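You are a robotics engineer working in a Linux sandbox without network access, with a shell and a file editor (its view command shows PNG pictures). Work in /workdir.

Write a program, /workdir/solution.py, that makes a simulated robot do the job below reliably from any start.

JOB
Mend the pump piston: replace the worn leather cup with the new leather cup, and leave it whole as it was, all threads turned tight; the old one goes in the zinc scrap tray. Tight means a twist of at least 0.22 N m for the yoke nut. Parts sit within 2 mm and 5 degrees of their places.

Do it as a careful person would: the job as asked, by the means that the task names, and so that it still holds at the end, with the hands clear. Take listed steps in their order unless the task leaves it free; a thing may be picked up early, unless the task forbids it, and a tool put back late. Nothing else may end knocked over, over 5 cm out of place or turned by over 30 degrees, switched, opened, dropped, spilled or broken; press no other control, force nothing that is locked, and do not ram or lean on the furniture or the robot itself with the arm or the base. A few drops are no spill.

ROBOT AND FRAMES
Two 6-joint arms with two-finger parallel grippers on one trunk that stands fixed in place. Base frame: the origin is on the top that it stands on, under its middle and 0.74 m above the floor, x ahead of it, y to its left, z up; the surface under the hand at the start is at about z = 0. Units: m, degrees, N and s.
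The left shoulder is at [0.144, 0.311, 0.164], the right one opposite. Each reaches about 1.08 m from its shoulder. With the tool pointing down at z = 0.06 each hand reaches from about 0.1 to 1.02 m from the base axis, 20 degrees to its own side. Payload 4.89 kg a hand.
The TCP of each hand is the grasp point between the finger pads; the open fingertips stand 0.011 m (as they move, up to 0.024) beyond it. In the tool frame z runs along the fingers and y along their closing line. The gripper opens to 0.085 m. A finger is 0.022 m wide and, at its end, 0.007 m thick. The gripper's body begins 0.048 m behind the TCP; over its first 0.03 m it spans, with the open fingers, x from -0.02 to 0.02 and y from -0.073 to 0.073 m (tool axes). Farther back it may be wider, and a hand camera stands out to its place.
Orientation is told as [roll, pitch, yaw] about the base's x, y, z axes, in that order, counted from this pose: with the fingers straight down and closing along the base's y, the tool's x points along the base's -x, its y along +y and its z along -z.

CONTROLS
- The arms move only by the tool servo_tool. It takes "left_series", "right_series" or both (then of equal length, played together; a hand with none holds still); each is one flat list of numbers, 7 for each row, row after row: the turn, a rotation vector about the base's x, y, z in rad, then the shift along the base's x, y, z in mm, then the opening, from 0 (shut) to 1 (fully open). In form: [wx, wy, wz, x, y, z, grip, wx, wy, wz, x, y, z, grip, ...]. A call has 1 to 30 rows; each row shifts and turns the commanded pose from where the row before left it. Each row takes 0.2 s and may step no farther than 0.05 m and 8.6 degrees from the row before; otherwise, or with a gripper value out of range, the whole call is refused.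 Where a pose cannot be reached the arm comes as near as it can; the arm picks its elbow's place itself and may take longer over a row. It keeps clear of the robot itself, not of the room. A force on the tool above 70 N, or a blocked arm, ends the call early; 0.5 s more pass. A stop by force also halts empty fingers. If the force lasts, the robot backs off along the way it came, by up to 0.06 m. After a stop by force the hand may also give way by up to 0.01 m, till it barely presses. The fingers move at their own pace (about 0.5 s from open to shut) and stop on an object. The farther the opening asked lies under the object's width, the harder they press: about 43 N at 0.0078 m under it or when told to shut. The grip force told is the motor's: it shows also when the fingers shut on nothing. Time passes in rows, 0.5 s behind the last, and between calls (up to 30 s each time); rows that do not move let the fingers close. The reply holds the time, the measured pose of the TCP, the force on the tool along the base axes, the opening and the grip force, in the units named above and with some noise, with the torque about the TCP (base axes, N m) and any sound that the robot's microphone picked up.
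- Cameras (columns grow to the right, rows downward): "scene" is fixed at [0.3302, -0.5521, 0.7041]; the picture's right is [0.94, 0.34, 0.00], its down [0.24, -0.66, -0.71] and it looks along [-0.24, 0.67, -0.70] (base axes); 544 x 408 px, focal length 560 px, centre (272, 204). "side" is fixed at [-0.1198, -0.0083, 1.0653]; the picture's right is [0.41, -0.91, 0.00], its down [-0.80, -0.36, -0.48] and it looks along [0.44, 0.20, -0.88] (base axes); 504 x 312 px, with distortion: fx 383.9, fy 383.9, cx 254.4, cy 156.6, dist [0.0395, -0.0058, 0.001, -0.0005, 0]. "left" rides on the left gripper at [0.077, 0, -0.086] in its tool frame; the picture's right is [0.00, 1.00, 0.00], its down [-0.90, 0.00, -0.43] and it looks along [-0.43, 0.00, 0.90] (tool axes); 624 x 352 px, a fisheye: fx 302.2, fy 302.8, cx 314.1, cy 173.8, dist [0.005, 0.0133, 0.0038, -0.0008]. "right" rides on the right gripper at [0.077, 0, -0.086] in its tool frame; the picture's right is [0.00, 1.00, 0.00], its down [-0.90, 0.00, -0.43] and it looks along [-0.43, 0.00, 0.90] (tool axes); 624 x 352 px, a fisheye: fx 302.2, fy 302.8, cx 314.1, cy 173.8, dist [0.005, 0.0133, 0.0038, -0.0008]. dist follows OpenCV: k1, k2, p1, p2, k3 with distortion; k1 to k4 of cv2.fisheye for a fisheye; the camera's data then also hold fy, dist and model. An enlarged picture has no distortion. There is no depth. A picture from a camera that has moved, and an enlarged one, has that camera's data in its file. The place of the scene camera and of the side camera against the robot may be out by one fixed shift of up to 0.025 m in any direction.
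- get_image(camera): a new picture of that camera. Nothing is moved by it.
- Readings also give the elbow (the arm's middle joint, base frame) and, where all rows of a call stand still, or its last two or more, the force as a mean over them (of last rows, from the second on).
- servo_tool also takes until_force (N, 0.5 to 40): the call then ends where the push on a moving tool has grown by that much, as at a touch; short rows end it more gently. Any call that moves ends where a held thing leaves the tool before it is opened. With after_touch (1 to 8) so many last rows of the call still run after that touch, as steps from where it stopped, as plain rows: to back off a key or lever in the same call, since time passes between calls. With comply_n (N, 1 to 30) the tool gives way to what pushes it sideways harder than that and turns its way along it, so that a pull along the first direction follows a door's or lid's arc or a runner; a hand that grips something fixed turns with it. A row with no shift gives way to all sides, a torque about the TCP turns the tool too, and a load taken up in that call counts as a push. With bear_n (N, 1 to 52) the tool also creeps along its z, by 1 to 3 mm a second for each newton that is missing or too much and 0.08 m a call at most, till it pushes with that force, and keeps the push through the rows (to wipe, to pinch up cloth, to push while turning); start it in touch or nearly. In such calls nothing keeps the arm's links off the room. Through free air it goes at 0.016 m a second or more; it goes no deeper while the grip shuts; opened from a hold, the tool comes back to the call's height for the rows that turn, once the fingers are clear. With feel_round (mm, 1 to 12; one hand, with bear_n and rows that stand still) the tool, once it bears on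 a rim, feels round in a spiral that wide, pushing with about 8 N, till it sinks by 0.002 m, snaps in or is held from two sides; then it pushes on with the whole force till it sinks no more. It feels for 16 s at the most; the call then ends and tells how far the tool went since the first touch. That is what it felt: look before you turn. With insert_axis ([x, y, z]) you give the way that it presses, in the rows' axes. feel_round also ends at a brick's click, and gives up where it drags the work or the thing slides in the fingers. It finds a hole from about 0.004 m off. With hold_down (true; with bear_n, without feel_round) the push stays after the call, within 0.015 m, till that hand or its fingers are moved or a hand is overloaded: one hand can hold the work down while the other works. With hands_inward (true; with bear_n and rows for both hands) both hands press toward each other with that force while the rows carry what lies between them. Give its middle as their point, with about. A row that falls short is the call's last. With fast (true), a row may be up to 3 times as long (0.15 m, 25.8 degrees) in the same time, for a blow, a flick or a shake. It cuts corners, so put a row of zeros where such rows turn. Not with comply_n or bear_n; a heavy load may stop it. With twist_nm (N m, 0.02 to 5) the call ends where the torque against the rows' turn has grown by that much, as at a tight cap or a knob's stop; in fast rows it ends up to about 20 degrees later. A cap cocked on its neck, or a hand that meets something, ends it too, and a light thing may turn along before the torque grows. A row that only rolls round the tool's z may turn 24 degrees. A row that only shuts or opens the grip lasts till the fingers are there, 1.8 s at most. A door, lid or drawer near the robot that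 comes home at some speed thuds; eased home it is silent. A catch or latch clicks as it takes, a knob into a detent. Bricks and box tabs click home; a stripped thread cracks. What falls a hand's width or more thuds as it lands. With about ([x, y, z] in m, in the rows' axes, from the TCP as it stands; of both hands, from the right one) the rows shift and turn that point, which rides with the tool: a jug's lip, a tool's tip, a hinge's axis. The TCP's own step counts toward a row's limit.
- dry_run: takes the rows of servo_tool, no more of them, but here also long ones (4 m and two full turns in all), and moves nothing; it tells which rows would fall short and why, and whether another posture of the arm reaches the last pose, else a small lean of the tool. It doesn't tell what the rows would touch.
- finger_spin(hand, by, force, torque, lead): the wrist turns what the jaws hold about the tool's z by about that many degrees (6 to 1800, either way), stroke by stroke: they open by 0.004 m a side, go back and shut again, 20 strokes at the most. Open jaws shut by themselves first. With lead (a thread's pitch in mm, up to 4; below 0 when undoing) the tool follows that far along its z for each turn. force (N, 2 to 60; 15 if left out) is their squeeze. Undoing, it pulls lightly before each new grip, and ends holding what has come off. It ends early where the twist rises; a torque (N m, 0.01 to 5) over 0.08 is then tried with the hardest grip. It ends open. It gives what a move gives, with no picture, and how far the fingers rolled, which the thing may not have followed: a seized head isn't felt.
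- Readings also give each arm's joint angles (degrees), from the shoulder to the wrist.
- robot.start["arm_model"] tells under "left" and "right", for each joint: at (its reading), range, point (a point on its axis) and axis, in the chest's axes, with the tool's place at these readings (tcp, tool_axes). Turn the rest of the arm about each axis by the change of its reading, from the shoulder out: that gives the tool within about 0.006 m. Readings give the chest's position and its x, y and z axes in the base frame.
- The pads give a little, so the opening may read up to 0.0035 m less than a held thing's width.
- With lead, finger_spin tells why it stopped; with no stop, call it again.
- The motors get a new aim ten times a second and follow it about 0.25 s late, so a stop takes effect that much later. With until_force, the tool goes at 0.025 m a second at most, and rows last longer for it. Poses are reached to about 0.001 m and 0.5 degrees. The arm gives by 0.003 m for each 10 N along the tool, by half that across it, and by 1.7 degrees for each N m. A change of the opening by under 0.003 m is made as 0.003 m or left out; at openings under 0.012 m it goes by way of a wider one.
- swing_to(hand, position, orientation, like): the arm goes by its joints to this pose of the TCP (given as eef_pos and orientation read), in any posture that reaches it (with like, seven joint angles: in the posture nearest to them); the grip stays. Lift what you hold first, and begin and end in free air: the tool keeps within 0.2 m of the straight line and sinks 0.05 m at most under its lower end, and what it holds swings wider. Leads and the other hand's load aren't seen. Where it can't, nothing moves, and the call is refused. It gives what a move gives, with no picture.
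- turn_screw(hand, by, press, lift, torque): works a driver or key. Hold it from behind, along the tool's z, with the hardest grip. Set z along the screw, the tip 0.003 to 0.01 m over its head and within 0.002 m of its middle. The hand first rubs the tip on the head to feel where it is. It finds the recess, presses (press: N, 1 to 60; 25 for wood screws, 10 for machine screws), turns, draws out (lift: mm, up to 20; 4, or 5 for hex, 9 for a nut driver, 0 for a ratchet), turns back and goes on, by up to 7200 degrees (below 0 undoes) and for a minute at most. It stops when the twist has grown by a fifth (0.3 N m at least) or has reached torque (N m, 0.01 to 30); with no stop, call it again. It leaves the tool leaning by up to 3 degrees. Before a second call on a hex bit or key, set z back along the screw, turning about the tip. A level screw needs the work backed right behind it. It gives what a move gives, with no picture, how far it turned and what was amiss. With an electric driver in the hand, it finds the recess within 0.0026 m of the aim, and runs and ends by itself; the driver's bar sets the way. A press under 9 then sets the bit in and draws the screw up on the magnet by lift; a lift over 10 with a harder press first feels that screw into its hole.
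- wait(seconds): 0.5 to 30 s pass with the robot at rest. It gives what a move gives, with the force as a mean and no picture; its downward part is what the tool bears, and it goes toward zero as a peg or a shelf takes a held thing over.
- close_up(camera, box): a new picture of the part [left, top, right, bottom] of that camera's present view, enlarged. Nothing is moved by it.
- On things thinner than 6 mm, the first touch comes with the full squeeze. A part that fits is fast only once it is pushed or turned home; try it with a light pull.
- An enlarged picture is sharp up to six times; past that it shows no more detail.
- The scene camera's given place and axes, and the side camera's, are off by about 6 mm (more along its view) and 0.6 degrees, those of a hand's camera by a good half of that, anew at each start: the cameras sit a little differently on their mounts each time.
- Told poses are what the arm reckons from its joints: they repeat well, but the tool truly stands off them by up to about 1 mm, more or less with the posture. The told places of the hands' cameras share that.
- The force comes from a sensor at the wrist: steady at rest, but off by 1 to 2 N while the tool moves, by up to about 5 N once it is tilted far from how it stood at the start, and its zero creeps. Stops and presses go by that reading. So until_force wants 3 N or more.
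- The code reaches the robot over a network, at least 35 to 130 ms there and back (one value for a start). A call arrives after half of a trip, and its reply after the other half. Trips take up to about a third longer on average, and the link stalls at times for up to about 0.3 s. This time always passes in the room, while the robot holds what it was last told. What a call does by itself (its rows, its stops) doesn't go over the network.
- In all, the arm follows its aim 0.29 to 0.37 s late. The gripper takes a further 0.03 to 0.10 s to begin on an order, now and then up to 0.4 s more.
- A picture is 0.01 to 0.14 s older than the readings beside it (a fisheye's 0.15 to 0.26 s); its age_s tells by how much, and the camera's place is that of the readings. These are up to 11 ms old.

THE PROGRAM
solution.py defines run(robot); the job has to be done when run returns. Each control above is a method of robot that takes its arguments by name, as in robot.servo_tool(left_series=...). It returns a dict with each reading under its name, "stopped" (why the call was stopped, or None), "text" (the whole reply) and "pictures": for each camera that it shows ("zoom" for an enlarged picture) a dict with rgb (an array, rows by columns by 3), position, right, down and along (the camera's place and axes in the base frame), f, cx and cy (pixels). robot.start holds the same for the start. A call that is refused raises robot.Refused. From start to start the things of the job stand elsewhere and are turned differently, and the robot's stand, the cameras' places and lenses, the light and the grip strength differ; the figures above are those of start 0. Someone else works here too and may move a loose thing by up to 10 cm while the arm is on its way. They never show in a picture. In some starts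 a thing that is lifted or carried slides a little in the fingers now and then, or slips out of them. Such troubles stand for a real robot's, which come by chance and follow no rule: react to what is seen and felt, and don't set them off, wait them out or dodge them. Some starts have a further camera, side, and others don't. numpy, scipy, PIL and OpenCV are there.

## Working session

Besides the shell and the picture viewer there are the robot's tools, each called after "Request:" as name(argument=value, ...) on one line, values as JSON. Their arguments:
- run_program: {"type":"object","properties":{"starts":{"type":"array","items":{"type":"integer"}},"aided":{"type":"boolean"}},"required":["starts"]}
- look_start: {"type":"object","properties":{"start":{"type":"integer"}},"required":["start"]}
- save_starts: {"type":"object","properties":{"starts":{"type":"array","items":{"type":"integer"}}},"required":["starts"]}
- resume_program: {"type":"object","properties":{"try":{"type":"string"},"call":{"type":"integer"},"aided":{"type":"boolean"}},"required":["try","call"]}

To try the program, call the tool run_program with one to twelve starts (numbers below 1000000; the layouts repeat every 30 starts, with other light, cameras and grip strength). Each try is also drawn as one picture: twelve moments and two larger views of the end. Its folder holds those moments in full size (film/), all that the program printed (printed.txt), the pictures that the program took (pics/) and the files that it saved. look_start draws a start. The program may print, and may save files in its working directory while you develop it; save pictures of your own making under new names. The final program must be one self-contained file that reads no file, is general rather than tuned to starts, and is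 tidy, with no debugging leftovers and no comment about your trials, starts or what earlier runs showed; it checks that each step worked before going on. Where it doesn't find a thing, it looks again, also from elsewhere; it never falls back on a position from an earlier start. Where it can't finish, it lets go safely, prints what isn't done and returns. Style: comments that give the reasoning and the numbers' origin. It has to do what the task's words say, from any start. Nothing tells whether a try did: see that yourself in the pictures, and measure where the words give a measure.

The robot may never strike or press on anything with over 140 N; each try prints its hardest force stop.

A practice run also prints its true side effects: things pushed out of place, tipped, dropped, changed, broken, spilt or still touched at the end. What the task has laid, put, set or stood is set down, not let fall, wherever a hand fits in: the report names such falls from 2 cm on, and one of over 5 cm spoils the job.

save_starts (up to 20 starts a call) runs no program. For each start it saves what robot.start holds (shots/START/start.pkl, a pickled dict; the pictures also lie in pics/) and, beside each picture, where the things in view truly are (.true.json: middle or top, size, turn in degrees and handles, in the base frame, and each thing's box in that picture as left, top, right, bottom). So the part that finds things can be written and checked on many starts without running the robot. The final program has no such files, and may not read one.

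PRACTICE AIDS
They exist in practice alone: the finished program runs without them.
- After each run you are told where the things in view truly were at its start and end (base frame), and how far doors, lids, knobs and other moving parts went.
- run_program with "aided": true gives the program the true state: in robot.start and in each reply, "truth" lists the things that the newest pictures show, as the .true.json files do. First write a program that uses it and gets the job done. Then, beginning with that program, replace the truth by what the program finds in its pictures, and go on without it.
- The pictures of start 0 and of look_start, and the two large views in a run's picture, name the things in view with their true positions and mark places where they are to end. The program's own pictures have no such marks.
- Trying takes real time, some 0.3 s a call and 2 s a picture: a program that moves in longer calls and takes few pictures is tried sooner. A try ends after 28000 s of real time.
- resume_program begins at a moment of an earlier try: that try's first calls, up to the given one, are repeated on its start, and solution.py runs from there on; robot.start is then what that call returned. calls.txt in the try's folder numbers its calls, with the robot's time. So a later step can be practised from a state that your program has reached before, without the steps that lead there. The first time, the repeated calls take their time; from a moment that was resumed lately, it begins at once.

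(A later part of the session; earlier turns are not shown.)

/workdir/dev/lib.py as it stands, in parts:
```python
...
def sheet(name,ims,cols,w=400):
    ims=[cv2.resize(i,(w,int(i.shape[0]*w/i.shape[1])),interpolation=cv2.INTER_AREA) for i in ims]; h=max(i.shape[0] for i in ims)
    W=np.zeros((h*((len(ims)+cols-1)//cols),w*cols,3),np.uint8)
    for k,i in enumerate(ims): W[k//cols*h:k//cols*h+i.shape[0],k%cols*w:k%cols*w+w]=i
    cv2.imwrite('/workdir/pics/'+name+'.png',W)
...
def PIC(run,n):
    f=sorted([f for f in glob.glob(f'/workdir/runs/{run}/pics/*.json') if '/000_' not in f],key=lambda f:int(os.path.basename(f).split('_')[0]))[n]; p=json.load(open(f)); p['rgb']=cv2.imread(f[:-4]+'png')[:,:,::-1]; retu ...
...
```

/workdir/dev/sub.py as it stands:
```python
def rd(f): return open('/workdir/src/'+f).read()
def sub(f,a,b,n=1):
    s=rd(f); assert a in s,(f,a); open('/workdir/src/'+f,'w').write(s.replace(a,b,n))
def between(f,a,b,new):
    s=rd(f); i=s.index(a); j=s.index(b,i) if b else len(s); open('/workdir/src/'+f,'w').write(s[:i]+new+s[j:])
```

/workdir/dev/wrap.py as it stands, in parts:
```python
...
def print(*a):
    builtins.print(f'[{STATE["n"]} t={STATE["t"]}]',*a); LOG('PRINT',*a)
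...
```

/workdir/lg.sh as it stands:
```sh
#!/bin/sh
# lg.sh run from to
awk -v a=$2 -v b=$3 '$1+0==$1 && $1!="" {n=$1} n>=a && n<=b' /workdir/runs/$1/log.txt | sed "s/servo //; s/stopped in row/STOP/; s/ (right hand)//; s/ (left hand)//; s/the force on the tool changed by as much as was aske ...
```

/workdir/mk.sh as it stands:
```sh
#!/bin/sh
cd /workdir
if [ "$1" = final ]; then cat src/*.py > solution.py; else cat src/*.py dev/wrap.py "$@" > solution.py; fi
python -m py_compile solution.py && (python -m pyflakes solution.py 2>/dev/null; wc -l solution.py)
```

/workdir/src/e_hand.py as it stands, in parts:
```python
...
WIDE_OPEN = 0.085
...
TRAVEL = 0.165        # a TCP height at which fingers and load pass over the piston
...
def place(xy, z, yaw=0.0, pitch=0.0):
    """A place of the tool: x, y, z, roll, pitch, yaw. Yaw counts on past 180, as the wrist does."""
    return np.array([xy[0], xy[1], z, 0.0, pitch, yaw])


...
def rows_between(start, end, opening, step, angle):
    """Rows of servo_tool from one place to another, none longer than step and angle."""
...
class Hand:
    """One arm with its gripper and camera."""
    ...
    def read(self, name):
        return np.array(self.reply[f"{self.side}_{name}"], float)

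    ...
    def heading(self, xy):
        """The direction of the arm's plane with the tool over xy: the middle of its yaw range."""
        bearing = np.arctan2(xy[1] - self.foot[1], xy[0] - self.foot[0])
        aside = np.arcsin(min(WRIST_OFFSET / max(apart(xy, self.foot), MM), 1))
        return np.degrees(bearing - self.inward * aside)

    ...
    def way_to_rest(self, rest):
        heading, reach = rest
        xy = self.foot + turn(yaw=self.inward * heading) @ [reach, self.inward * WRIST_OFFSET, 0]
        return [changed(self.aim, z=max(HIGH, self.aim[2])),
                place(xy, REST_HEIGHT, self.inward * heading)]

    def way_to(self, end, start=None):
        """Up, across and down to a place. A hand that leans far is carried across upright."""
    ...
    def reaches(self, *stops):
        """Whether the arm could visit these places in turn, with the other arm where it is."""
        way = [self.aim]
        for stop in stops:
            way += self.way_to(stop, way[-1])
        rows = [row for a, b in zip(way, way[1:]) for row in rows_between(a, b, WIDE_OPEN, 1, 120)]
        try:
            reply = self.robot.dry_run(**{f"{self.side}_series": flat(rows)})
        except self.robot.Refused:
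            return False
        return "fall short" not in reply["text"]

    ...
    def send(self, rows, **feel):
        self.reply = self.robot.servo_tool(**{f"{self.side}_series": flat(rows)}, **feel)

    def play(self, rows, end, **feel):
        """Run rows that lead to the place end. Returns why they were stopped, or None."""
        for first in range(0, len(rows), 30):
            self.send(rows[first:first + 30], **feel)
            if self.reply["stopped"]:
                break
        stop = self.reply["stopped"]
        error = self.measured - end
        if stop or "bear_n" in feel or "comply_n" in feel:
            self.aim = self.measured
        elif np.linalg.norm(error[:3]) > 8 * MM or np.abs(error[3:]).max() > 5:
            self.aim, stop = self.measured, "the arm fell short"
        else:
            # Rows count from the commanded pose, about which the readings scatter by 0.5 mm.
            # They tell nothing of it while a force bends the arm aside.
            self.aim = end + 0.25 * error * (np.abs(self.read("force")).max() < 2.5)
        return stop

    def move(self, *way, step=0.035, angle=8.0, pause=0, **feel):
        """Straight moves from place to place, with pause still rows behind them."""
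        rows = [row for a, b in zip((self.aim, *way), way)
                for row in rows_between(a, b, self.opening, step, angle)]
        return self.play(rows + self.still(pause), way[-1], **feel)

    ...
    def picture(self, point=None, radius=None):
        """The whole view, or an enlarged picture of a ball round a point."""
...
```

View /workdir/pics/m1.png

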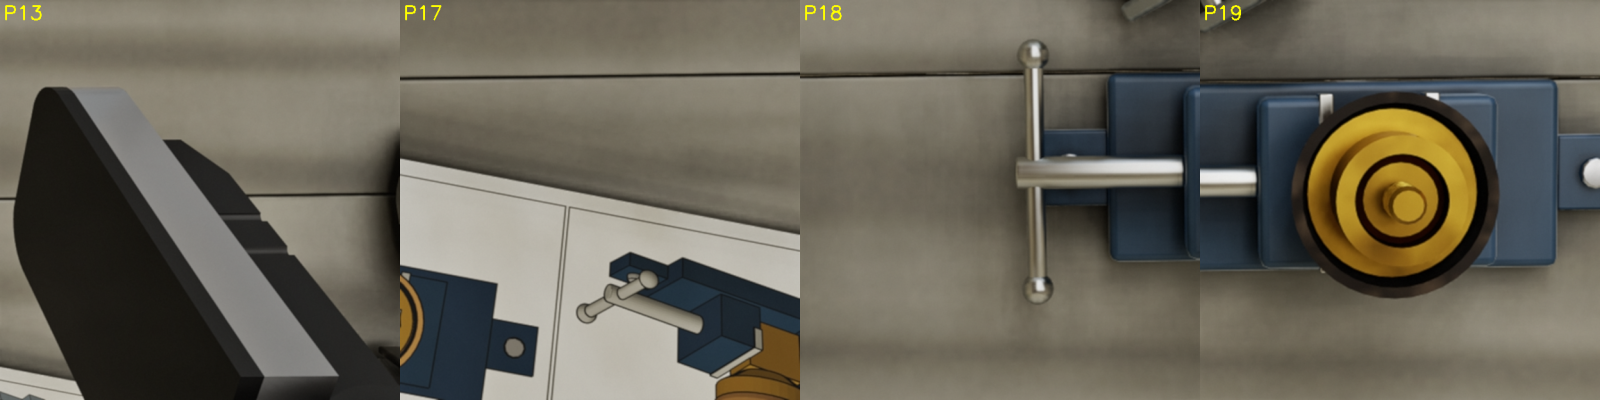

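```bash
cd /workdir && grep -m1 "^105 " runs/020_start16/log.txt | cut -c100-400; cat > lq.sh <<'E'
#!/bin/sh
/workdir/lg.sh $1 $2 $3 ${4:-150} | grep -v "dry \|has_colour\|best_fit 0\.[0-4]\| P[0-9]* \|## track\|## on_pis\|## back\|## fetch\|## surv\|## look_for" | sed 's/ F \[[^]]*\] T [^ ]*//; s/np.float64//; s/ t=[0-9.]* [0-9]* \[[^]]*\]//'
E
chmod +x lq.sh; ./lq.sh 020_start14 89 300 230
```

```text
, -0.4, 0.3] T -0.05 52.5 0.1 right hand out of reach, approached as far as the arm can: row 18 (row 18: the arm would meet the other arm; short by 0.004 m and 0.0 degree
89 r g24  -> [301.6,140.3,161.2] [-0.1,0.0,145.4] 23.9 0.1
PRINT Setback: the yoke nut has left the fingers.
90 r g24 u25 -> [301.6,140.2,165.0] [-0.1,0.0,145.5] 23.9 0.1
91 r g85  -> [299.4,149.4,164.8] [0.0,0.0,145.5] 85.3 0.2
      TRUE spreader ring [0.3,0.151,0.076] -91.0 0 [0.062,0.09]
      TRUE yoke nut [0.472,0.096,0.017] 101.0 90 [-0.005,0.039]
      TRUE worn cup [0.3,0.151,0.067] -90.0 0 [0.058,0.075]
94 r g85  -> [299.4,49.0,379.2] [0.1,20.0,0.1] 85.3 0.2
95 r g85  -> [299.4,49.0,379.1] [0.1,20.0,0.1] 85.3 0.0
    best_fit 0.54 [269.6,70.4,9.9] [89.1,5.0,85.8] tilt 89 n1440
    best_fit 0.68 [451.8,91.6,17.9] [90.1,74.9,101.1] tilt 90 n1440
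    best_fit 0.60 [296.6,143.1,128.1] [168.2,0.2,155.4] tilt 168 n1440
## pick_up yoke nut 
    choose (24,[465.0,94.0,29.0,0.0,10.0,11.0],(0.3))
105 r g52  -> [476.0,95.4,92.9] [0.0,9.9,10.7] 52.1 0.0
    best_fit 0.76 [453.0,91.8,17.5] [90.6,75.6,101.4] tilt 90 n1
107 r g52 u6 -> [466.2,94.1,28.0] [0.0,9.9,10.7] 52.1 0.0
    best_fit 0.74 [453.0,91.8,16.9] [89.6,74.3,100.7] tilt 90 n1
109 r g52 u4 -> [466.2,94.1,28.0] [0.0,9.9,11.2] 52.1 0.2
110 r g24  -> [466.4,94.1,27.7] [0.0,9.9,11.2] 36.7 44.8
111 r g24  -> [466.3,94.1,27.7] [0.0,9.9,11.2] 36.7 44.9
112 r g24 u20 -> [466.2,94.3,67.8] [0.0,9.9,11.2] 36.7 44.4
## put_aside
    choose (6000,[200.0,138.0,28.0,-0.0,-40.0,90.0],(0.01))
## set_down  
114 r g24  -> [318.9,118.1,165.2] [0.1,4.2,55.2] 23.9 0.1 heard: thud STOP 10: the held thing left the tool; the commanded pose is now the measured one
PRINT Setback: the yoke nut has left the fingers.
115 r g24 u25 -> [318.9,118.1,165.1] [0.2,4.3,55.1] 23.9 0.0
116 r g85  -> [299.6,149.9,165.1] [-0.1,0.0,55.1] 85.3 0.1
      TRUE yoke nut [0.402,0.214,0.018] 158.0 90 [-0.008,0.043]
119 r g85  -> [299.9,50.0,380.0] [0.1,19.9,0.3] 85.3 0.1
    best_fit 0.61 [394.5,194.0,19.1] [92.3,49.5,159.1] tilt 91 n1440
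    best_fit 0.53 [269.3,69.7,29.4] [89.8,-2.1,87.7] tilt 90 n1440
    best_fit 0.52 [521.0,91.7,16.3] [88.0,35.1,-177.6] tilt 88 n1440
## pick_up yoke nut 
    choose (24,[399.0,205.0,30.0,0.0,0.0,67.0],(0.04))
135 r g52  -> [399.0,205.4,94.5] [-0.3,0.0,67.0] 52.5 0.1
    best_fit 0.73 [395.1,195.9,17.2] [90.2,46.8,158.0] tilt 90 n1
137 r g52 u6 -> [399.7,206.4,28.5] [0.2,0.0,68.0] 52.5 0.0
    best_fit 0.74 [395.2,195.9,17.0] [90.2,46.9,158.1] tilt 90 n1
139 r g52 u4 -> [399.6,206.4,27.6] [0.2,0.0,68.0] 52.5 0.1
140 r g24  -> [399.6,206.5,28.1] [0.2,-0.1,68.0] 34.9 44.1
141 r g24  -> [399.6,206.5,28.1] [0.2,-0.1,68.0] 34.9 44.1
142 r g24 u20 -> [399.3,206.3,67.7] [0.2,0.0,68.0] 34.9 43.5
## put_aside
    choose (6000,[200.0,136.0,29.0,0.0,-40.0,90.0],(0.0))
## set_down  
144 r g24  -> [199.9,136.7,74.7] [-0.1,-39.9,89.9] 34.9 44.0
      TRUE yoke nut [0.2,0.149,0.072] -146.0 50 [0.04,0.105]
    best_fit 0.73 [200.0,134.9,59.1] [41.4,30.7,149.7] tilt 50 n39
    look_in_hand (True,'[-11.4,-0.1,-10.8] [89.6,41.9,89.7]')
146 r g24 u5 -> [199.4,136.6,36.0] [-0.1,-39.9,89.9] 34.9 43.6
147 r g24 u4 -> [199.2,136.7,28.9] [-0.1,-40.0,90.0] 34.9 44.2 STOP 5: force
148 r g48  -> [199.2,136.6,28.8] [-0.1,-40.1,90.0] 48.1 0.1
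149 r g48  -> [199.8,136.2,89.3] [-0.1,-40.1,90.0] 48.1 0.1
      TRUE yoke nut [0.197,0.126,0.02] -137.0 0 [0.0,0.04]
152 r g48  -> [300.3,149.9,164.8] [0.2,-0.3,89.8] 48.1 0.2
154 r g85  -> [299.9,50.9,379.2] [-0.2,20.1,0.0] 85.3 0.0
    best_fit 0.80 [196.8,125.5,1.0] [0.0,0.0,-47.3] tilt 0 n18
## pick_up yoke nut 
    choose (4,[197.0,126.0,26.0,0.0,0.0,-47.0],(0.01))
158 r g52  -> [196.5,125.8,91.0] [0.2,0.0,-47.1] 52.1 0.0
    best_fit 0.72 [196.7,125.5,0.8] [0.0,0.0,-46.9] tilt 0 n18
160 r g52 u6 -> [196.7,126.0,26.0] [0.2,0.0,-47.1] 52.1 0.1
    best_fit 0.83 [197.0,125.3,-0.4] [0.0,0.0,-47.0] tilt 0 n18
162 r g52 u4 -> [196.7,126.0,26.1] [0.2,0.0,-47.1] 52.1 0.0
163 r g24  -> [197.3,125.4,25.9] [0.1,0.0,-46.6] 35.9 44.8
164 r g24  -> [197.4,125.4,25.9] [0.1,0.0,-46.6] 35.9 44.7
165 r g24 u20 -> [196.8,125.4,65.9] [0.2,0.0,-46.6] 35.9 45.2
## put_aside
    choose (1200,[200.0,150.0,26.0,0.0,0.0,-30.0],(0.0))
## set_down  
167 r g24  -> [198.8,143.0,165.0] [-0.1,0.1,-34.6] 23.9 0.0 heard: thud STOP 6: the held thing left the tool; the commanded pose is now the measured one
PRINT Setback: the yoke nut has left the fingers.
168 r g24 u25 -> [199.1,143.0,165.0] [0.0,0.1,-34.7] 23.9 0.1
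169 r g85  -> [299.8,149.6,164.7] [-0.1,0.1,-34.7] 85.3 0.1
      TRUE yoke nut [0.148,0.096,0.018] -53.0 90 [-0.002,0.038]
172 r g85  -> [300.1,49.9,379.9] [0.0,19.9,-0.2] 85.3 0.0
    best_fit 0.72 [163.7,108.4,16.5] [90.0,-8.2,-53.2] tilt 90 n1440
    best_fit 0.60 [297.2,144.4,122.8] [168.6,0.4,156.3] tilt 169 n1440
## pick_up yoke nut 
    choose (24,[156.0,102.0,27.0,0.0,10.0,37.0],(0.06))
182 r g52  -> [164.4,109.4,90.9] [0.1,10.0,36.7] 52.1 0.1
    best_fit 0.80 [164.5,108.0,17.3] [90.0,-7.7,-52.9] tilt 90 n1
184 r g52 u6 -> [155.9,101.5,27.9] [0.1,10.0,37.2] 52.1 0.2
    best_fit 0.82 [164.1,107.9,17.3] [90.0,-7.2,-53.0] tilt 90 n1
186 r g52 u4 -> [156.0,101.5,27.9] [0.1,10.0,37.2] 52.1 0.1
187 r g24  -> [156.0,101.4,28.0] [0.1,10.0,37.2] 35.3 45.0
188 r g24  -> [156.0,101.4,28.0] [0.1,10.0,37.2] 35.3 44.8
189 r g24 u20 -> [156.1,102.0,60.8] [0.1,10.0,37.2] 23.9 0.0 STOP 2: the held thing left the tool; the commanded pose is now the measured one
PRINT Setback: the yoke nut has left the fingers.
190 r g24 u25 -> [156.0,101.5,164.5] [0.1,10.0,37.2] 23.9 0.0
192 r g24  -> [300.1,149.9,165.2] [-0.2,0.1,37.2] 23.9 0.1
194 r g85  -> [299.8,49.9,380.0] [0.0,20.0,0.1] 84.8 0.0
      TRUE yoke nut [0.149,0.095,0.018] -49.0 90 [-0.002,0.038]
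    best_fit 0.72 [164.1,108.2,17.7] [90.1,-8.2,-49.6] tilt 90 n1440
    best_fit 0.76 [289.6,125.0,170.5] [-177.5,-13.8,43.9] tilt 166 n1440
## pick_up yoke nut 
    choose (24,[156.0,102.0,29.0,0.0,10.0,40.0],(0.06))
204 r g52  -> [165.2,108.2,93.4] [0.1,9.9,40.2] 52.1 0.1
    best_fit 0.81 [164.1,107.9,17.6] [89.9,-7.8,-49.4] tilt 90 n1
206 r g52 u6 -> [156.4,101.3,28.3] [0.1,9.9,40.7] 52.1 0.1
    best_fit 0.82 [164.1,108.0,17.1] [90.0,-7.5,-49.5] tilt 90 n1
208 r g52 u4 -> [156.4,101.3,28.4] [0.1,9.9,40.7] 52.1 0.0
209 r g24  -> [156.3,101.2,28.4] [0.1,9.9,40.7] 35.3 44.7
210 r g24  -> [156.3,101.2,28.4] [0.1,9.9,40.7] 35.3 44.9
211 r g24 u20 -> [156.2,101.1,68.3] [0.1,9.9,40.7] 35.3 45.1
## put_aside
    choose (8400,[400.0,165.0,27.0,-0.0,60.0,90.0],(0.04))
## set_down  
214 r g24  -> [399.4,164.2,71.8] [-0.6,58.1,89.4] 35.3 44.5
      TRUE yoke nut [0.399,0.15,0.072] -77.0 42 [0.043,0.101]
    best_fit 0.82 [399.4,162.4,56.0] [41.4,-5.8,5.6] tilt 42 n39
    look_in_hand (True,'[12.5,0.0,-9.8] [99.9,-7.7,-91.7]')
216 r g24 u5 -> [399.4,163.6,34.1] [-0.6,58.1,89.4] 35.3 44.5
217 r g24 u4 -> [399.2,163.8,25.8] [-0.6,58.1,89.4] 34.9 44.8 STOP 6: force
218 r g48  -> [399.2,163.8,25.8] [-0.6,58.1,89.4] 48.1 0.1
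219 r g48  -> [399.6,164.4,86.3] [-0.6,58.1,89.4] 48.1 0.0
      TRUE yoke nut [0.402,0.172,0.02] -84.0 0 [0.0,0.04]
    best_fit 0.72 [401.8,171.4,-0.1] [0.0,0.0,6.7] tilt 0 n18
## pick_up yoke nut 
    choose (4,[402.0,171.0,26.0,0.0,0.0,187.0],(0.22))
222 r g52  -> [402.5,171.7,91.9] [0.1,0.2,-173.2] 52.1 0.1
    best_fit 0.83 [402.0,171.7,0.4] [0.0,0.0,6.1] tilt 0 n18
224 r g52 u6 -> [401.7,172.3,26.6] [0.1,0.1,-173.7] 52.1 0.0
    best_fit 0.80 [401.5,171.8,0.0] [0.0,0.0,6.0] tilt 0 n18
226 r g52 u4 -> [401.7,172.3,26.6] [0.1,0.1,-173.7] 52.1 0.0
227 r g24  -> [401.6,172.2,26.6] [0.1,0.1,-173.6] 35.9 44.9
228 r g24  -> [401.7,172.2,26.6] [0.1,0.1,-173.7] 35.9 44.6
229 r g24 u20 -> [401.3,171.7,66.2] [0.1,0.1,-173.7] 35.9 44.3
## put_aside
    choose (1200,[200.0,130.0,27.0,0.0,0.0,150.0],(0.0))
## set_down  
231 r g24  -> [199.7,130.4,71.4] [-0.3,-0.1,149.9] 35.9 44.8
      TRUE yoke nut [0.2,0.131,0.065] -120.0 0 [0.045,0.085]
    best_fit 0.89 [199.2,130.9,44.4] [-0.2,0.2,-29.4] tilt 0 n39
    look_in_hand (True,'[0.6,-0.1,-27.0] [-0.5,0.1,-179.3]')
233 r g24 u5 -> [200.3,129.6,33.9] [-0.7,0.1,149.9] 35.9 45.1
234 r g24 u4 -> [200.2,129.7,26.4] [-0.7,0.1,149.9] 35.9 44.5 STOP 5: force
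235 r g49  -> [200.2,129.7,26.4] [-0.7,0.1,149.9] 49.1 0.1
236 r g49  -> [200.1,129.3,87.0] [-0.7,0.1,149.9] 49.1 0.1
      TRUE yoke nut [0.2,0.13,0.02] -120.0 0 [0.0,0.04]
    best_fit 0.83 [200.3,129.7,0.3] [0.0,0.0,-30.1] tilt 0 n18
#### STEP take_off after call 237
## lift_off spreader ring
238 r g55  -> [300.5,149.9,165.1] [0.3,0.1,149.9] 55.2 0.1
    best_fit 0.84 [299.8,150.4,62.1] [0.1,0.3,-0.2] tilt 0 n1
240 r g55  -> [300.1,150.1,131.4] [0.3,0.1,149.9] 55.2 0.1
241 r g55 u6 -> [300.0,149.8,101.2] [0.3,0.1,149.9] 55.2 0.1
242 r g20  -> [299.9,149.7,101.3] [0.3,0.1,149.9] 34.9 44.5
243 r g20  -> [300.0,149.7,101.3] [0.3,0.1,149.9] 34.9 45.0
244 r g20 u40 -> [299.9,149.5,150.9] [0.3,0.1,149.9] 34.9 44.9
245 r g20  -> [295.3,99.4,152.2] [-0.1,3.9,149.9] 34.9 44.3
!!!! DROP spreader ring [-0.005 -0.051] 4
246 r g85  -> [294.9,98.8,151.8] [-0.1,3.9,149.9] 85.3 0.0
247 r g85  -> [294.9,98.8,151.8] [-0.1,3.9,149.9] 85.3 0.2
248 r g20  -> [294.9,98.8,151.8] [-0.1,3.9,149.9] 20.4 0.1
249 r g20  -> [294.9,99.0,151.6] [-0.1,-0.1,150.0] 20.4 0.1
250 r g20  -> [294.8,99.2,151.5] [-0.1,-0.1,150.0] 20.4 0.1
PRINT Setback: the spreader ring has left the fingers.
251 r g20 u25 -> [294.7,99.1,164.7] [-0.1,-0.1,150.0] 20.4 0.1
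252 r g85  -> [299.8,150.1,164.9] [0.1,0.0,150.0] 84.8 0.1
255 r g85  -> [300.0,50.6,380.0] [0.1,19.9,0.0] 84.8 0.1
256 r g85  -> [300.0,50.6,380.1] [0.1,19.8,0.0] 84.8 0.1
    best_fit 0.64 [405.6,113.0,11.1] [-172.8,22.5,-117.6] tilt 156 n240
    best_fit 0.67 [296.5,141.9,105.4] [177.0,27.1,-119.6] tilt 153 n240
    best_fit 0.55 [149.8,223.4,14.7] [179.6,0.1,-78.8] tilt 180 n240
    best_fit 0.66 [296.5,141.9,105.5] [177.6,27.1,-118.2] tilt 153 n240
266 r g85  -> [359.3,-79.2,379.6] [0.1,19.8,0.0] 84.8 0.1
    best_fit 0.67 [401.8,110.0,26.0] [-176.0,1.3,-41.9] tilt 176 n240
    best_fit 0.56 [150.4,221.9,12.2] [180.0,-0.2,142.4] tilt 180 n240
    best_fit 0.52 [301.0,124.3,121.6] [-179.4,4.9,11.3] tilt 175 n240
## pick_up spreader ring 
    choose (198,[405.0,124.0,25.0,0.0,-30.0,-100.0],(0.21))
278 r g63  -> [410.8,156.0,379.2] [0.2,-25.1,-100.3] 62.8 0.1 right hand out of reach,approached as far as the arm can: row 20 (row 20: joint 3 at its end (1 is at the shoulde
279 r g63  -> [410.4,155.9,379.5] [0.2,-25.1,-100.3] 62.8 0.1
PRINT Setback: the hand was stopped on its way.
280 r g63 u25 -> [410.4,155.9,379.4] [0.1,-25.1,-100.3] 62.8 0.0
281 r g85  -> [299.8,149.7,165.5] [0.1,0.0,-44.5] 85.3 0.1
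284 r g85  -> [300.2,50.0,380.8] [-0.1,19.9,0.1] 85.3 0.0
    best_fit 0.66 [401.1,111.4,28.1] [172.5,15.1,176.5] tilt 163 n240
    best_fit 0.68 [296.3,142.4,105.2] [177.3,27.1,-117.5] tilt 153 n240
    best_fit 0.56 [570.9,176.5,11.0] [4.7,56.2,7.7] tilt 56 n240
    best_fit 0.66 [296.4,142.4,105.2] [177.3,27.1,-118.7] tilt 153 n240
## pick_up spreader ring 
    choose (22,[417.0,118.0,25.0,0.0,30.0,23.0],(0.12))
296 r g63  -> [446.9,130.3,379.9] [0.1,26.4,23.3] 63.2 0.0 right hand out of reach,approached as far as the arm can: row 11 (row 11: joint 3 at its end (1 is at the shoulder);
PRINT Setback: the hand was stopped on its way.
297 r g63 u25 -> [446.5,129.9,379.6] [0.0,26.6,23.3] 63.2 0.0
298 r g85  -> [299.2,149.4,164.4] [0.2,0.4,23.4] 85.3 0.1
```

```bash
cd /workdir; ./lq.sh 020_start30 89 222 200 | grep -v "g85\|best_fit 0\.5" 
```

```text
89 r g24  -> [167.6,116.2,138.8] [0.1,0.1,153.8] 24.0 0.1
PRINT Setback: the yoke nut has left the fingers.
90 r g24 u25 -> [167.1,116.0,165.0] [0.1,0.1,153.8] 24.0 0.0
      TRUE new cup [0.032,0.092,0.009] -108.0 0 [0.0,0.017]
      TRUE yoke nut [0.001,0.166,0.018] 11.0 90 [-0.008,0.043]
    best_fit 0.63 [214.2,125.5,169.7] [167.4,7.9,-102.2] tilt 165 n1440
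    best_fit 0.70 [330.3,16.3,21.1] [100.2,-1.8,89.5] tilt 100 n1440
## pick_up yoke nut 
    choose (24,[344.0,16.0,30.0,0.0,-10.0,180.0],(12.29))
135 r g52  -> [354.1,17.1,316.5] [0.3,-9.9,179.8] 52.5 0.1
136 r g52  -> [354.5,16.7,93.8] [0.2,-9.8,179.8] 52.5 0.1
PRINT Setback: the yoke nut is no longer where it was.
138 r g52 u25 -> [354.3,16.2,164.7] [0.2,-9.8,179.8] 52.5 0.1
140 r g52  -> [199.1,150.4,165.2] [-0.3,-0.1,163.6] 52.5 0.1
    best_fit 0.62 [411.9,-75.9,49.3] [111.3,23.4,157.7] tilt 110 n1440
## pick_up yoke nut 
    choose (24,[421.0,-62.0,55.0,0.0,-30.0,-121.0],(1.54))
173 r g52  -> [437.7,-35.0,144.8] [-0.1,-29.5,-120.9] 52.5 0.0
174 r g52  -> [437.3,-34.8,111.1] [-0.2,-29.8,-120.8] 52.5 0.2
PRINT Setback: the yoke nut is no longer where it was.
176 r g52 u25 -> [437.6,-34.5,165.0] [-0.3,-29.9,-120.9] 52.5 0.0
178 r g52  -> [200.4,148.8,165.0] [0.0,-0.2,-36.0] 52.5 0.1
    best_fit 0.64 [501.7,-72.7,60.8] [93.6,24.2,-167.9] tilt 93 n1440
    best_fit 0.60 [510.4,-74.0,48.5] [99.7,12.9,-178.3] tilt 99 n1440
## pick_up yoke nut 
    choose (24,[511.0,-57.0,56.0,0.0,-30.0,-90.0],(1.31))
220 r g52  -> [511.2,-24.2,141.7] [0.0,-29.9,-90.9] 52.5 0.1 stops so far: 1,the hardest at 70 N STOP 28: the force on the tool passed its limit
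PRINT Setback: the hand was stopped on its way.
221 r g52 u25 -> [511.0,-24.4,165.8] [0.0,-29.8,-90.9] 52.5 0.1 stops so far: 1,the hardest at 70 N
```

```bash
cd /workdir && ./lq.sh 020_start37 89 190 200 | grep -v "g85\|best_fit 0\.5" ; echo; ./lq.sh 020_start19 86 260 200 | grep "TRUE yoke\|choose\|look_in_hand\|PRINT"
```

```text
89 r g24  -> [191.1,91.1,161.8] [0.0,-0.3,151.5] 24.4 0.1
PRINT Setback: the yoke nut has left the fingers.
90 r g24 u25 -> [191.0,91.3,164.8] [-0.1,-0.3,151.5] 24.4 0.0
      TRUE spreader ring [0.201,0.1,0.076] -90.0 0 [0.062,0.09]
      TRUE yoke nut [0.054,-0.05,0.018] -179.0 90 [-0.008,0.043]
PRINT Setback: not found: yoke nut.
    best_fit 0.66 [460.6,-147.9,34.4] [114.6,29.1,158.7] tilt 111 n1440
## pick_up yoke nut 
    choose (24,[471.0,-132.0,32.0,0.0,0.0,146.0],(1.38))
178 r g52  -> [471.1,-132.1,128.9] [0.0,0.1,146.2] 52.5 0.2
179 r g52  -> [471.3,-132.1,97.7] [0.0,0.1,146.1] 51.9 0.0
PRINT Setback: the yoke nut is no longer where it was.
181 r g52 u25 -> [470.9,-132.0,165.9] [0.0,0.1,146.1] 52.5 0.2
183 r g52  -> [201.0,100.2,165.5] [0.0,0.1,146.1] 52.5 0.1

PRINT Setback: the yoke nut has left the fingers.
      TRUE yoke nut [0.18,-0.129,0.015] 120.0 113 [-0.009,0.039]
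    choose (24,[186.0,-126.0,29.0,0.0,0.0,30.0],(0.46))
    choose (8400,[158.0,24.0,27.0,-0.0,60.0,60.0],(0.01))
      TRUE yoke nut [0.15,0.011,0.072] 150.0 52 [0.046,0.099]
    look_in_hand (True,'[11.2,0.0,-6.3] [180.0,68.0,-0.5]')
      TRUE yoke nut [0.131,-0.008,0.015] 136.0 113 [-0.009,0.039]
    choose (24,[136.0,-2.0,28.0,0.0,10.0,46.0],(0.28))
    choose (8400,[158.0,25.0,27.0,-0.0,60.0,60.0],(0.01))
      TRUE yoke nut [0.15,0.01,0.071] 150.0 62 [0.046,0.097]
    look_in_hand (True,'[10.3,0.1,-4.6] [-178.5,57.6,1.9]')
      TRUE yoke nut [0.138,-0.009,0.015] 149.0 113 [-0.009,0.039]
    choose (24,[141.0,-3.0,30.0,0.0,0.0,59.0],(0.5))
    choose (8400,[158.0,24.0,27.0,-0.0,60.0,60.0],(0.01))
      TRUE yoke nut [0.15,0.011,0.072] 149.0 53 [0.046,0.099]
    look_in_hand (True,'[11.4,0.1,-6.5] [-179.1,67.9,0.6]')
      TRUE yoke nut [0.133,-0.006,0.015] 134.0 113 [-0.009,0.039]
    choose (24,[139.0,0.0,27.0,0.0,10.0,45.0],(0.27))
    choose (8400,[159.0,25.0,27.0,0.0,60.0,60.0],(0.01))
      TRUE yoke nut [0.149,0.01,0.071] 150.0 63 [0.045,0.096]
    look_in_hand (True,'[10.0,0.1,-4.7] [179.3,57.9,-0.9]')
      TRUE yoke nut [0.136,-0.008,0.015] 149.0 113 [-0.009,0.039]
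    choose (24,[140.0,-2.0,29.0,0.0,0.0,59.0],(0.51))
    choose (8400,[159.0,25.0,27.0,0.0,60.0,60.0],(0.01))
      TRUE yoke nut [0.15,0.01,0.073] 150.0 53 [0.046,0.099]
    look_in_hand (True,'[11.1,0.1,-7.4] [-179.8,67.9,0.2]')
      TRUE yoke nut [0.132,-0.004,0.016] 143.0 102 [-0.01,0.042]
PRINT Setback: the yoke nut could not be stood up.
```

```bash
cd /workdir && cat > /tmp/ed.py <<'E'
exec(open('/workdir/dev/sub.py').read())
sub('e_hand.py','''        rows = [row for a, b in zip(way, way[1:]) for row in rows_between(a, b, WIDE_OPEN, 1, 120)]
''','''        for step in (0.03, 0.05, 0.08, 0.15):  # as finely as the 30 rows of a call allow
            rows = [row for a, b in zip(way, way[1:])
                    for row in rows_between(a, b, self.opening, step, 500 * step)]
            if len(rows) <= 30:
                break
''')
sub('e_hand.py','''            self.send(rows[first:first + 30], **feel)
            if self.reply["stopped"]:
                break
        stop = self.reply["stopped"]
''','''            self.send(rows[first:first + 30], **feel)
            stop = self.reply["stopped"] or ("out of reach" in self.reply["text"] and "fell short")
            if stop:
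                break
''')
E
python /tmp/ed.py; cat > dev/e10.py <<'E'

def _run(robot):
    L,R=Hand(robot,'left'),Hand(robot,'right')
    R.move(*R.way_to_rest((0,0.44)))
    hub=place((0.3,0.1),TRAVEL,L.heading((0.3,0.1))); L.move(*L.way_to(hub))
    for rest in [(0,0.44),(0,0.3),(0,0.2),(8,0.2),(8,0.3),(8,0.4),(16,0.3),(16,0.2),(25,0.2),(25,0.3),(-10,0.25),(-30,0.22),(-60,0.22),(-60,0.35),(-90,0.35),(-120,0.35),(-150,0.35),(-170,0.3)]:
        s=R.move(*R.way_to_rest(rest)); out=[]
        for xy in [(0.2,-0.3),(0.2,-0.25),(0.25,-0.3),(0.2,-0.2),(0.2,-0.05),(0.1,-0.2),(0.2,-0.42)]:
            out.append(''.join('x' if L.reaches(place(xy,0.027,y)) else '.' for y in (-90,-180,0)))
        print(rest,s,R.read('elbow').round(2),*out)
E
./mk.sh dev/e10.py; grep -h "t=.* l \|^[0-9]* servo r" runs/019_start8/log.txt | head -0; for r in 018_start12 019_start8 019_start1 019_start10 020_start19; do echo $r; grep -c "fall short" runs/$r/log.txt; grep "servo.*, 5[78][0-9]\.[0-9]\]" runs/$r/log.txt | sed 's/t=.*->//; s/F .*//' ; done
```

```text
1564 solution.py
018_start12
21
1 servo l  [499.1, 292.9, 580.1] [-0.2, -0.1, 0.1] 
11 servo r  [499.1, -293.6, 580.0] [-0.1, 0.0, -0.2] 
138 servo l  [500.4, 292.0, 579.9] [-0.3, -0.1, -0.1] 
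167 servo l  [406.1, 117.6, 579.8] [0.2, 0.2, -24.9] 
256 servo l  [500.7, 293.3, 580.0] [-0.3, 0.2, 0.2] 
019_start8
2
1 servo l  [500.6, 292.7, 580.3] [-0.1, 0.0, 0.0] 
11 servo r  [500.6, -293.7, 580.0] [0.1, 0.1, -0.1] 
019_start1
0
1 servo l  [500.1, 292.9, 580.0] [0.1, -0.1, 0.0] 
019_start10
0
1 servo l  [500.1, 293.1, 579.8] [-0.1, -0.1, 0.0] 
020_start19
6
1 servo l  [499.5, 292.5, 580.0] [-0.2, 0.0, 0.1] 
11 servo r  [500.2, -293.2, 580.0] [0.2, 0.1, 0.0] 
```

Request:
run_program(starts=[17], aided=true)

```text
start 17: the program ran to its end; ended at 49 s after 398 calls; force stops 0; side effects: none; picture: runs/021_start17/film.png
truly, at the start (base frame, m): new leather cup middle [0.276, 0.16, 0.009], turned -96.0 degrees; spreader ring middle [0.2, 0.0, 0.076], turned -90.0 degrees; yoke nut middle [0.2, 0.0, 0.11], turned -90.0 degrees; worn leather cup middle [0.2, 0.0, 0.067], turned -90.0 degrees; scrap top [0.2, -0.25, 0.004], turned -90.0 degrees; leaflet middle [0.517, -0.029, 0.133], turned -91.0 degrees; tool box lid middle [0.519, 0.45, 0.167], turned to -0.0 degrees (shut 0.0, open 105.0); oil can middle [0.42, -0.36, 0.093], turned -75.0 degrees; wooden mallet middle [0.59, -0.45, 0.03], turned -86.0 degrees; wood varnish tin middle [0.36, -0.57, 0.059], turned -90.0 degrees; tool box middle [0.52, 0.45, 0.062], turned -92.0 degrees
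truly, at the end (base frame, m): new leather cup middle [0.276, 0.16, 0.009], turned -96.0 degrees; spreader ring middle [0.2, 0.0, 0.076], turned -90.0 degrees; yoke nut middle [0.2, 0.0, 0.11], turned -90.0 degrees; worn leather cup middle [0.2, 0.0, 0.067], turned -90.0 degrees; scrap top [0.2, -0.25, 0.004], turned -90.0 degrees; leaflet middle [0.517, -0.029, 0.133], turned -91.0 degrees; pipe wrench middle [0.33, 0.47, 0.015], turned -84.0 degrees; zinc scrap tray middle [0.2, -0.25, 0.011], turned -90.0 degrees; tool box lid middle [0.519, 0.45, 0.167], turned to -0.0 degrees (shut 0.0, open 105.0); tool box middle [0.52, 0.45, 0.062], turned -92.0 degrees
truly, parts that move: tool box lid turns from 0 (shut) to 105 (open) degrees: -0 at the start, -0 to -0 on the way, -0 at the end
[24 t=7.1] (0, 0.44) False [ 0.08 -0.41  0.59] .x. .x. xxx xx. xxx ... ...
[46 t=9.6] (0, 0.3) False [-0.05 -0.41  0.58] ... ... xxx xx. xxx ... ...
[68 t=11.8] (0, 0.2) False [-0.12 -0.4   0.55] ... ... xx. xx. xxx ... ...
[90 t=13.9] (8, 0.2) False [-0.12 -0.43  0.55] .x. .x. xxx xxx xxx ... ...
[112 t=16.1] (8, 0.3) False [-0.05 -0.42  0.57] .x. .x. xxx xxx xxx ... ...
[134 t=18.4] (8, 0.4) False [ 0.04 -0.41  0.59] .x. xx. xxx xxx xxx ... ...
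[156 t=20.9] (16, 0.3) False [-0.05 -0.44  0.58] xx. xx. xxx xxx xxx ... ...
[178 t=23.2] (16, 0.2) False [-0.12 -0.46  0.55] xx. xx. xxx xxx xxx ... ...
[200 t=25.2] (25, 0.2) False [-0.11 -0.48  0.55] xxx xxx xxx xxx xxx ... ...
[222 t=27.5] (25, 0.3) False [-0.04 -0.46  0.58] xxx xxx xxx xxx xxx ... ...
[244 t=30.2] (-10, 0.25) False [-0.08 -0.38  0.56] ... ... xx. .x. xxx ... ...
[266 t=32.5] (-30, 0.22) False [-0.08 -0.32  0.55] ... ... ... ... xxx ... ...
[288 t=34.9] (-60, 0.22) False [-0.01 -0.27  0.55] ... ... ... ... xxx ... ...
[310 t=37.4] (-60, 0.35) False [ 0.03 -0.36  0.58] ... ... ... x.. xxx xxx ...
[332 t=40.3] (-90, 0.35) False [ 0.07 -0.36  0.58] ... xxx ... xxx xxx xxx ...
[354 t=43.1] (-120, 0.35) False [ 0.1  -0.37  0.58] xxx xxx xxx xxx xxx xxx ...
[376 t=46.0] (-150, 0.35) False [ 0.12 -0.39  0.58] xxx xxx xxx xxx xxx xxx ...
[398 t=48.4] (-170, 0.3) fell short [ 0.17 -0.41  0.57] xxx xxx xxx xxx xxx xxx ...
cpu 1 robot 48.4
```

```bash
cd /workdir && cat > dev/e10.py <<'E'

def _run(robot):
    for side in ('left','right'):
        R=Hand(robot,side); out=[]
        for h in (0,-30,-60,-90,-120,-150):
            out.append(R.move(*R.way_to_rest((h,0.35)),pause=2))
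            if h in(-90,-150): R.picture()
        print(out,R.aim.round(2))
E
./mk.sh dev/e10.py
```

```text
1562 solution.py
```

Request:
run_program(starts=[0,8,14,15], aided=true)

```text
start 0: the program ran to its end; ended at 31 s after 16 calls; force stops 3, the hardest at 84 N; side effects: none; picture: runs/022_start0/film.png
truly, at the start (base frame, m): new leather cup middle [0.08, 0.118, 0.009], turned 179.0 degrees; spreader ring middle [0.2, 0.15, 0.076], turned -90.0 degrees; yoke nut middle [0.2, 0.15, 0.11], turned -90.0 degrees; worn leather cup middle [0.2, 0.15, 0.067], turned -90.0 degrees; scrap top [0.2, -0.1, 0.004], turned -90.0 degrees; tool box lid middle [0.519, 0.6, 0.167], turned to -0.0 degrees (shut 0.0, open 105.0); leaflet middle [0.41, 0.151, 0.133], turned -90.0 degrees; tool box middle [0.52, 0.6, 0.062], turned -92.0 degrees; pipe wrench middle [0.33, 0.62, 0.015], turned -84.0 degrees; oil can middle [0.42, -0.21, 0.093], turned -75.0 degrees; zinc scrap tray middle [0.2, -0.1, 0.011], turned -90.0 degrees
truly, at the end (base frame, m): new leather cup middle [0.08, 0.118, 0.009], turned 179.0 degrees; spreader ring middle [0.2, 0.15, 0.076], turned -90.0 degrees; yoke nut middle [0.2, 0.15, 0.11], turned -90.0 degrees; worn leather cup middle [0.2, 0.15, 0.067], turned -90.0 degrees; scrap top [0.2, -0.1, 0.004], turned -90.0 degrees
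truly, parts that move: tool box lid turns from 0 (shut) to 105 (open) degrees: -0 at the start, -0 to -0 on the way, -0 at the end
[8 t=16.1] [False, False, False, False, False, False] [-1.8e-01  7.1e-01  5.8e-01 -8.0e-02 -5.0e-02  1.5e+02]
[16 t=31.2] [False, False, False, 'stopped in row 6 (right hand): the force on the tool passed its limit at 84 N (the readings are from after the stop); the commanded pose is now the measured one', 'stopped in row 5 (right hand): the force on the tool passed its limit at 70 N (the readings are from after the stop); the commanded pose is now the measured one', 'stopped in row 13 (right hand): the force on the tool passed its limit at 75 N (the readings are from after the stop); the commanded pose is now the measured one'] [-1.100e-01 -7.000e-01  5.800e-01  1.600e+00 -3.700e+00 -1.351e+02]
cpu 0 robot 31.2

start 8: the program ran to its end; ended at 33 s after 16 calls; force stops 0; side effects: none; picture: runs/022_start8/film.png
truly, at the start (base frame, m): new leather cup middle [0.243, 0.08, 0.009], turned 77.0 degrees; spreader ring middle [0.2, -0.05, 0.076], turned -90.0 degrees; yoke nut middle [0.2, -0.05, 0.11], turned -90.0 degrees; worn leather cup middle [0.2, -0.05, 0.067], turned -90.0 degrees; scrap top [0.2, -0.3, 0.004], turned -90.0 degrees; leaflet middle [0.414, -0.051, 0.133], turned -90.0 degrees; oil can middle [0.42, -0.41, 0.093], turned -75.0 degrees; wooden mallet middle [0.59, -0.5, 0.03], turned -86.0 degrees; wood varnish tin middle [0.36, -0.62, 0.059], turned -90.0 degrees; tool box lid middle [0.519, 0.4, 0.167], turned to -0.0 degrees (shut 0.0, open 105.0)
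truly, at the end (base frame, m): new leather cup middle [0.243, 0.08, 0.009], turned 77.0 degrees; spreader ring middle [0.2, -0.05, 0.076], turned -90.0 degrees; yoke nut middle [0.2, -0.05, 0.11], turned -90.0 degrees; worn leather cup middle [0.2, -0.05, 0.067], turned -90.0 degrees; scrap top [0.2, -0.3, 0.004], turned -90.0 degrees
truly, parts that move: tool box lid turns from 0 (shut) to 105 (open) degrees: -0 at the start, -0 to -0 on the way, -0 at the end
[8 t=16.6] [False, False, False, False, False, False] [-1.8e-01  7.0e-01  5.8e-01  2.0e-02 -8.0e-02  1.5e+02]
[16 t=32.5] [False, False, False, False, False, False] [-1.8e-01 -7.1e-01  5.8e-01  2.0e-02 -2.0e-02 -1.5e+02]
cpu 0 robot 32.5

start 14: the program ran to its end; ended at 32 s after 16 calls; force stops 3, the hardest at 102 N; side effects: none; picture: runs/022_start14/film.png
truly, at the start (base frame, m): new leather cup middle [0.147, 0.228, 0.009], turned -57.0 degrees; spreader ring middle [0.3, 0.15, 0.076], turned -90.0 degrees; yoke nut middle [0.3, 0.15, 0.11], turned -90.0 degrees; worn leather cup middle [0.3, 0.15, 0.067], turned -90.0 degrees; scrap top [0.3, -0.1, 0.004], turned -90.0 degrees; tool box lid middle [0.619, 0.6, 0.167], turned to -0.0 degrees (shut 0.0, open 105.0); pipe wrench middle [0.43, 0.62, 0.015], turned -84.0 degrees; tool box middle [0.62, 0.6, 0.062], turned -92.0 degrees; leaflet middle [0.609, 0.152, 0.133], turned -95.0 degrees; oil can middle [0.52, -0.21, 0.093], turned -75.0 degrees; zinc scrap tray middle [0.3, -0.1, 0.011], turned -90.0 degrees
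truly, at the end (base frame, m): new leather cup middle [0.147, 0.228, 0.009], turned -57.0 degrees; spreader ring middle [0.3, 0.15, 0.076], turned -90.0 degrees; yoke nut middle [0.3, 0.15, 0.11], turned -90.0 degrees; worn leather cup middle [0.3, 0.15, 0.067], turned -90.0 degrees; scrap top [0.3, -0.1, 0.004], turned -90.0 degrees
truly, parts that move: tool box lid turns from 0 (shut) to 105 (open) degrees: -0 at the start, -0 to -0 on the way, -0 at the end
[8 t=16.2] [False, False, False, False, False, False] [-1.8e-01  7.0e-01  5.8e-01 -5.0e-02  0.0e+00  1.5e+02]
[16 t=31.4] [False, False, False, 'stopped in row 6 (right hand): the force on the tool passed its limit at 83 N (the readings are from after the stop); the commanded pose is now the measured one', 'stopped in row 6 (right hand): the force on the tool passed its limit at 102 N (the readings are from after the stop); the commanded pose is now the measured one', 'stopped in row 13 (right hand): the force on the tool passed its limit at 70 N (the readings are from after the stop); the commanded pose is now the measured one'] [-1.300e-01 -7.000e-01  5.800e-01  2.200e+00 -3.700e+00 -1.352e+02]
cpu 0 robot 31.4

start 15: the program ran to its end; ended at 31 s after 16 calls; force stops 0; side effects: none; picture: runs/022_start15/film.png
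truly, at the start (base frame, m): new leather cup middle [0.215, -0.103, 0.009], turned 21.0 degrees; spreader ring middle [0.3, -0.05, 0.076], turned -90.0 degrees; yoke nut middle [0.3, -0.05, 0.11], turned -90.0 degrees; worn leather cup middle [0.3, -0.05, 0.067], turned -90.0 degrees; scrap top [0.3, -0.3, 0.004], turned -90.0 degrees; leaflet middle [0.575, -0.033, 0.133], turned -92.0 degrees; oil can middle [0.52, -0.41, 0.093], turned -75.0 degrees; wood varnish tin middle [0.46, -0.62, 0.059], turned -90.0 degrees; tool box lid middle [0.619, 0.4, 0.167], turned to -0.0 degrees (shut 0.0, open 105.0); wooden mallet middle [0.69, -0.5, 0.03], turned -86.0 degrees
truly, at the end (base frame, m): new leather cup middle [0.215, -0.103, 0.009], turned 21.0 degrees; spreader ring middle [0.3, -0.05, 0.076], turned -90.0 degrees; yoke nut middle [0.3, -0.05, 0.11], turned -90.0 degrees; worn leather cup middle [0.3, -0.05, 0.067], turned -90.0 degrees; scrap top [0.3, -0.3, 0.004], turned -90.0 degrees
truly, parts that move: tool box lid turns from 0 (shut) to 105 (open) degrees: -0 at the start, -0 to -0 on the way, -0 at the end
[8 t=15.8] [False, False, False, False, False, False] [-1.8e-01  7.0e-01  5.8e-01  0.0e+00  2.0e-02  1.5e+02]
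[16 t=31.1] [False, False, False, False, False, False] [-1.8000e-01 -7.1000e-01  5.8000e-01  2.0000e-02 -2.0000e-02 -1.4998e+02]
cpu 0 robot 31.1
```

```bash
cd /workdir && cat > dev/t9.py <<'E'
exec(open('/workdir/dev/lib.py').read())
sheet('m1',[PIC(f'022_start{s}',k)['rgb'][:,:,::-1] for s in (0,8,14,15) for k in range(4)],4,420)
E
python dev/t9.py
```

```text
(no output)
```

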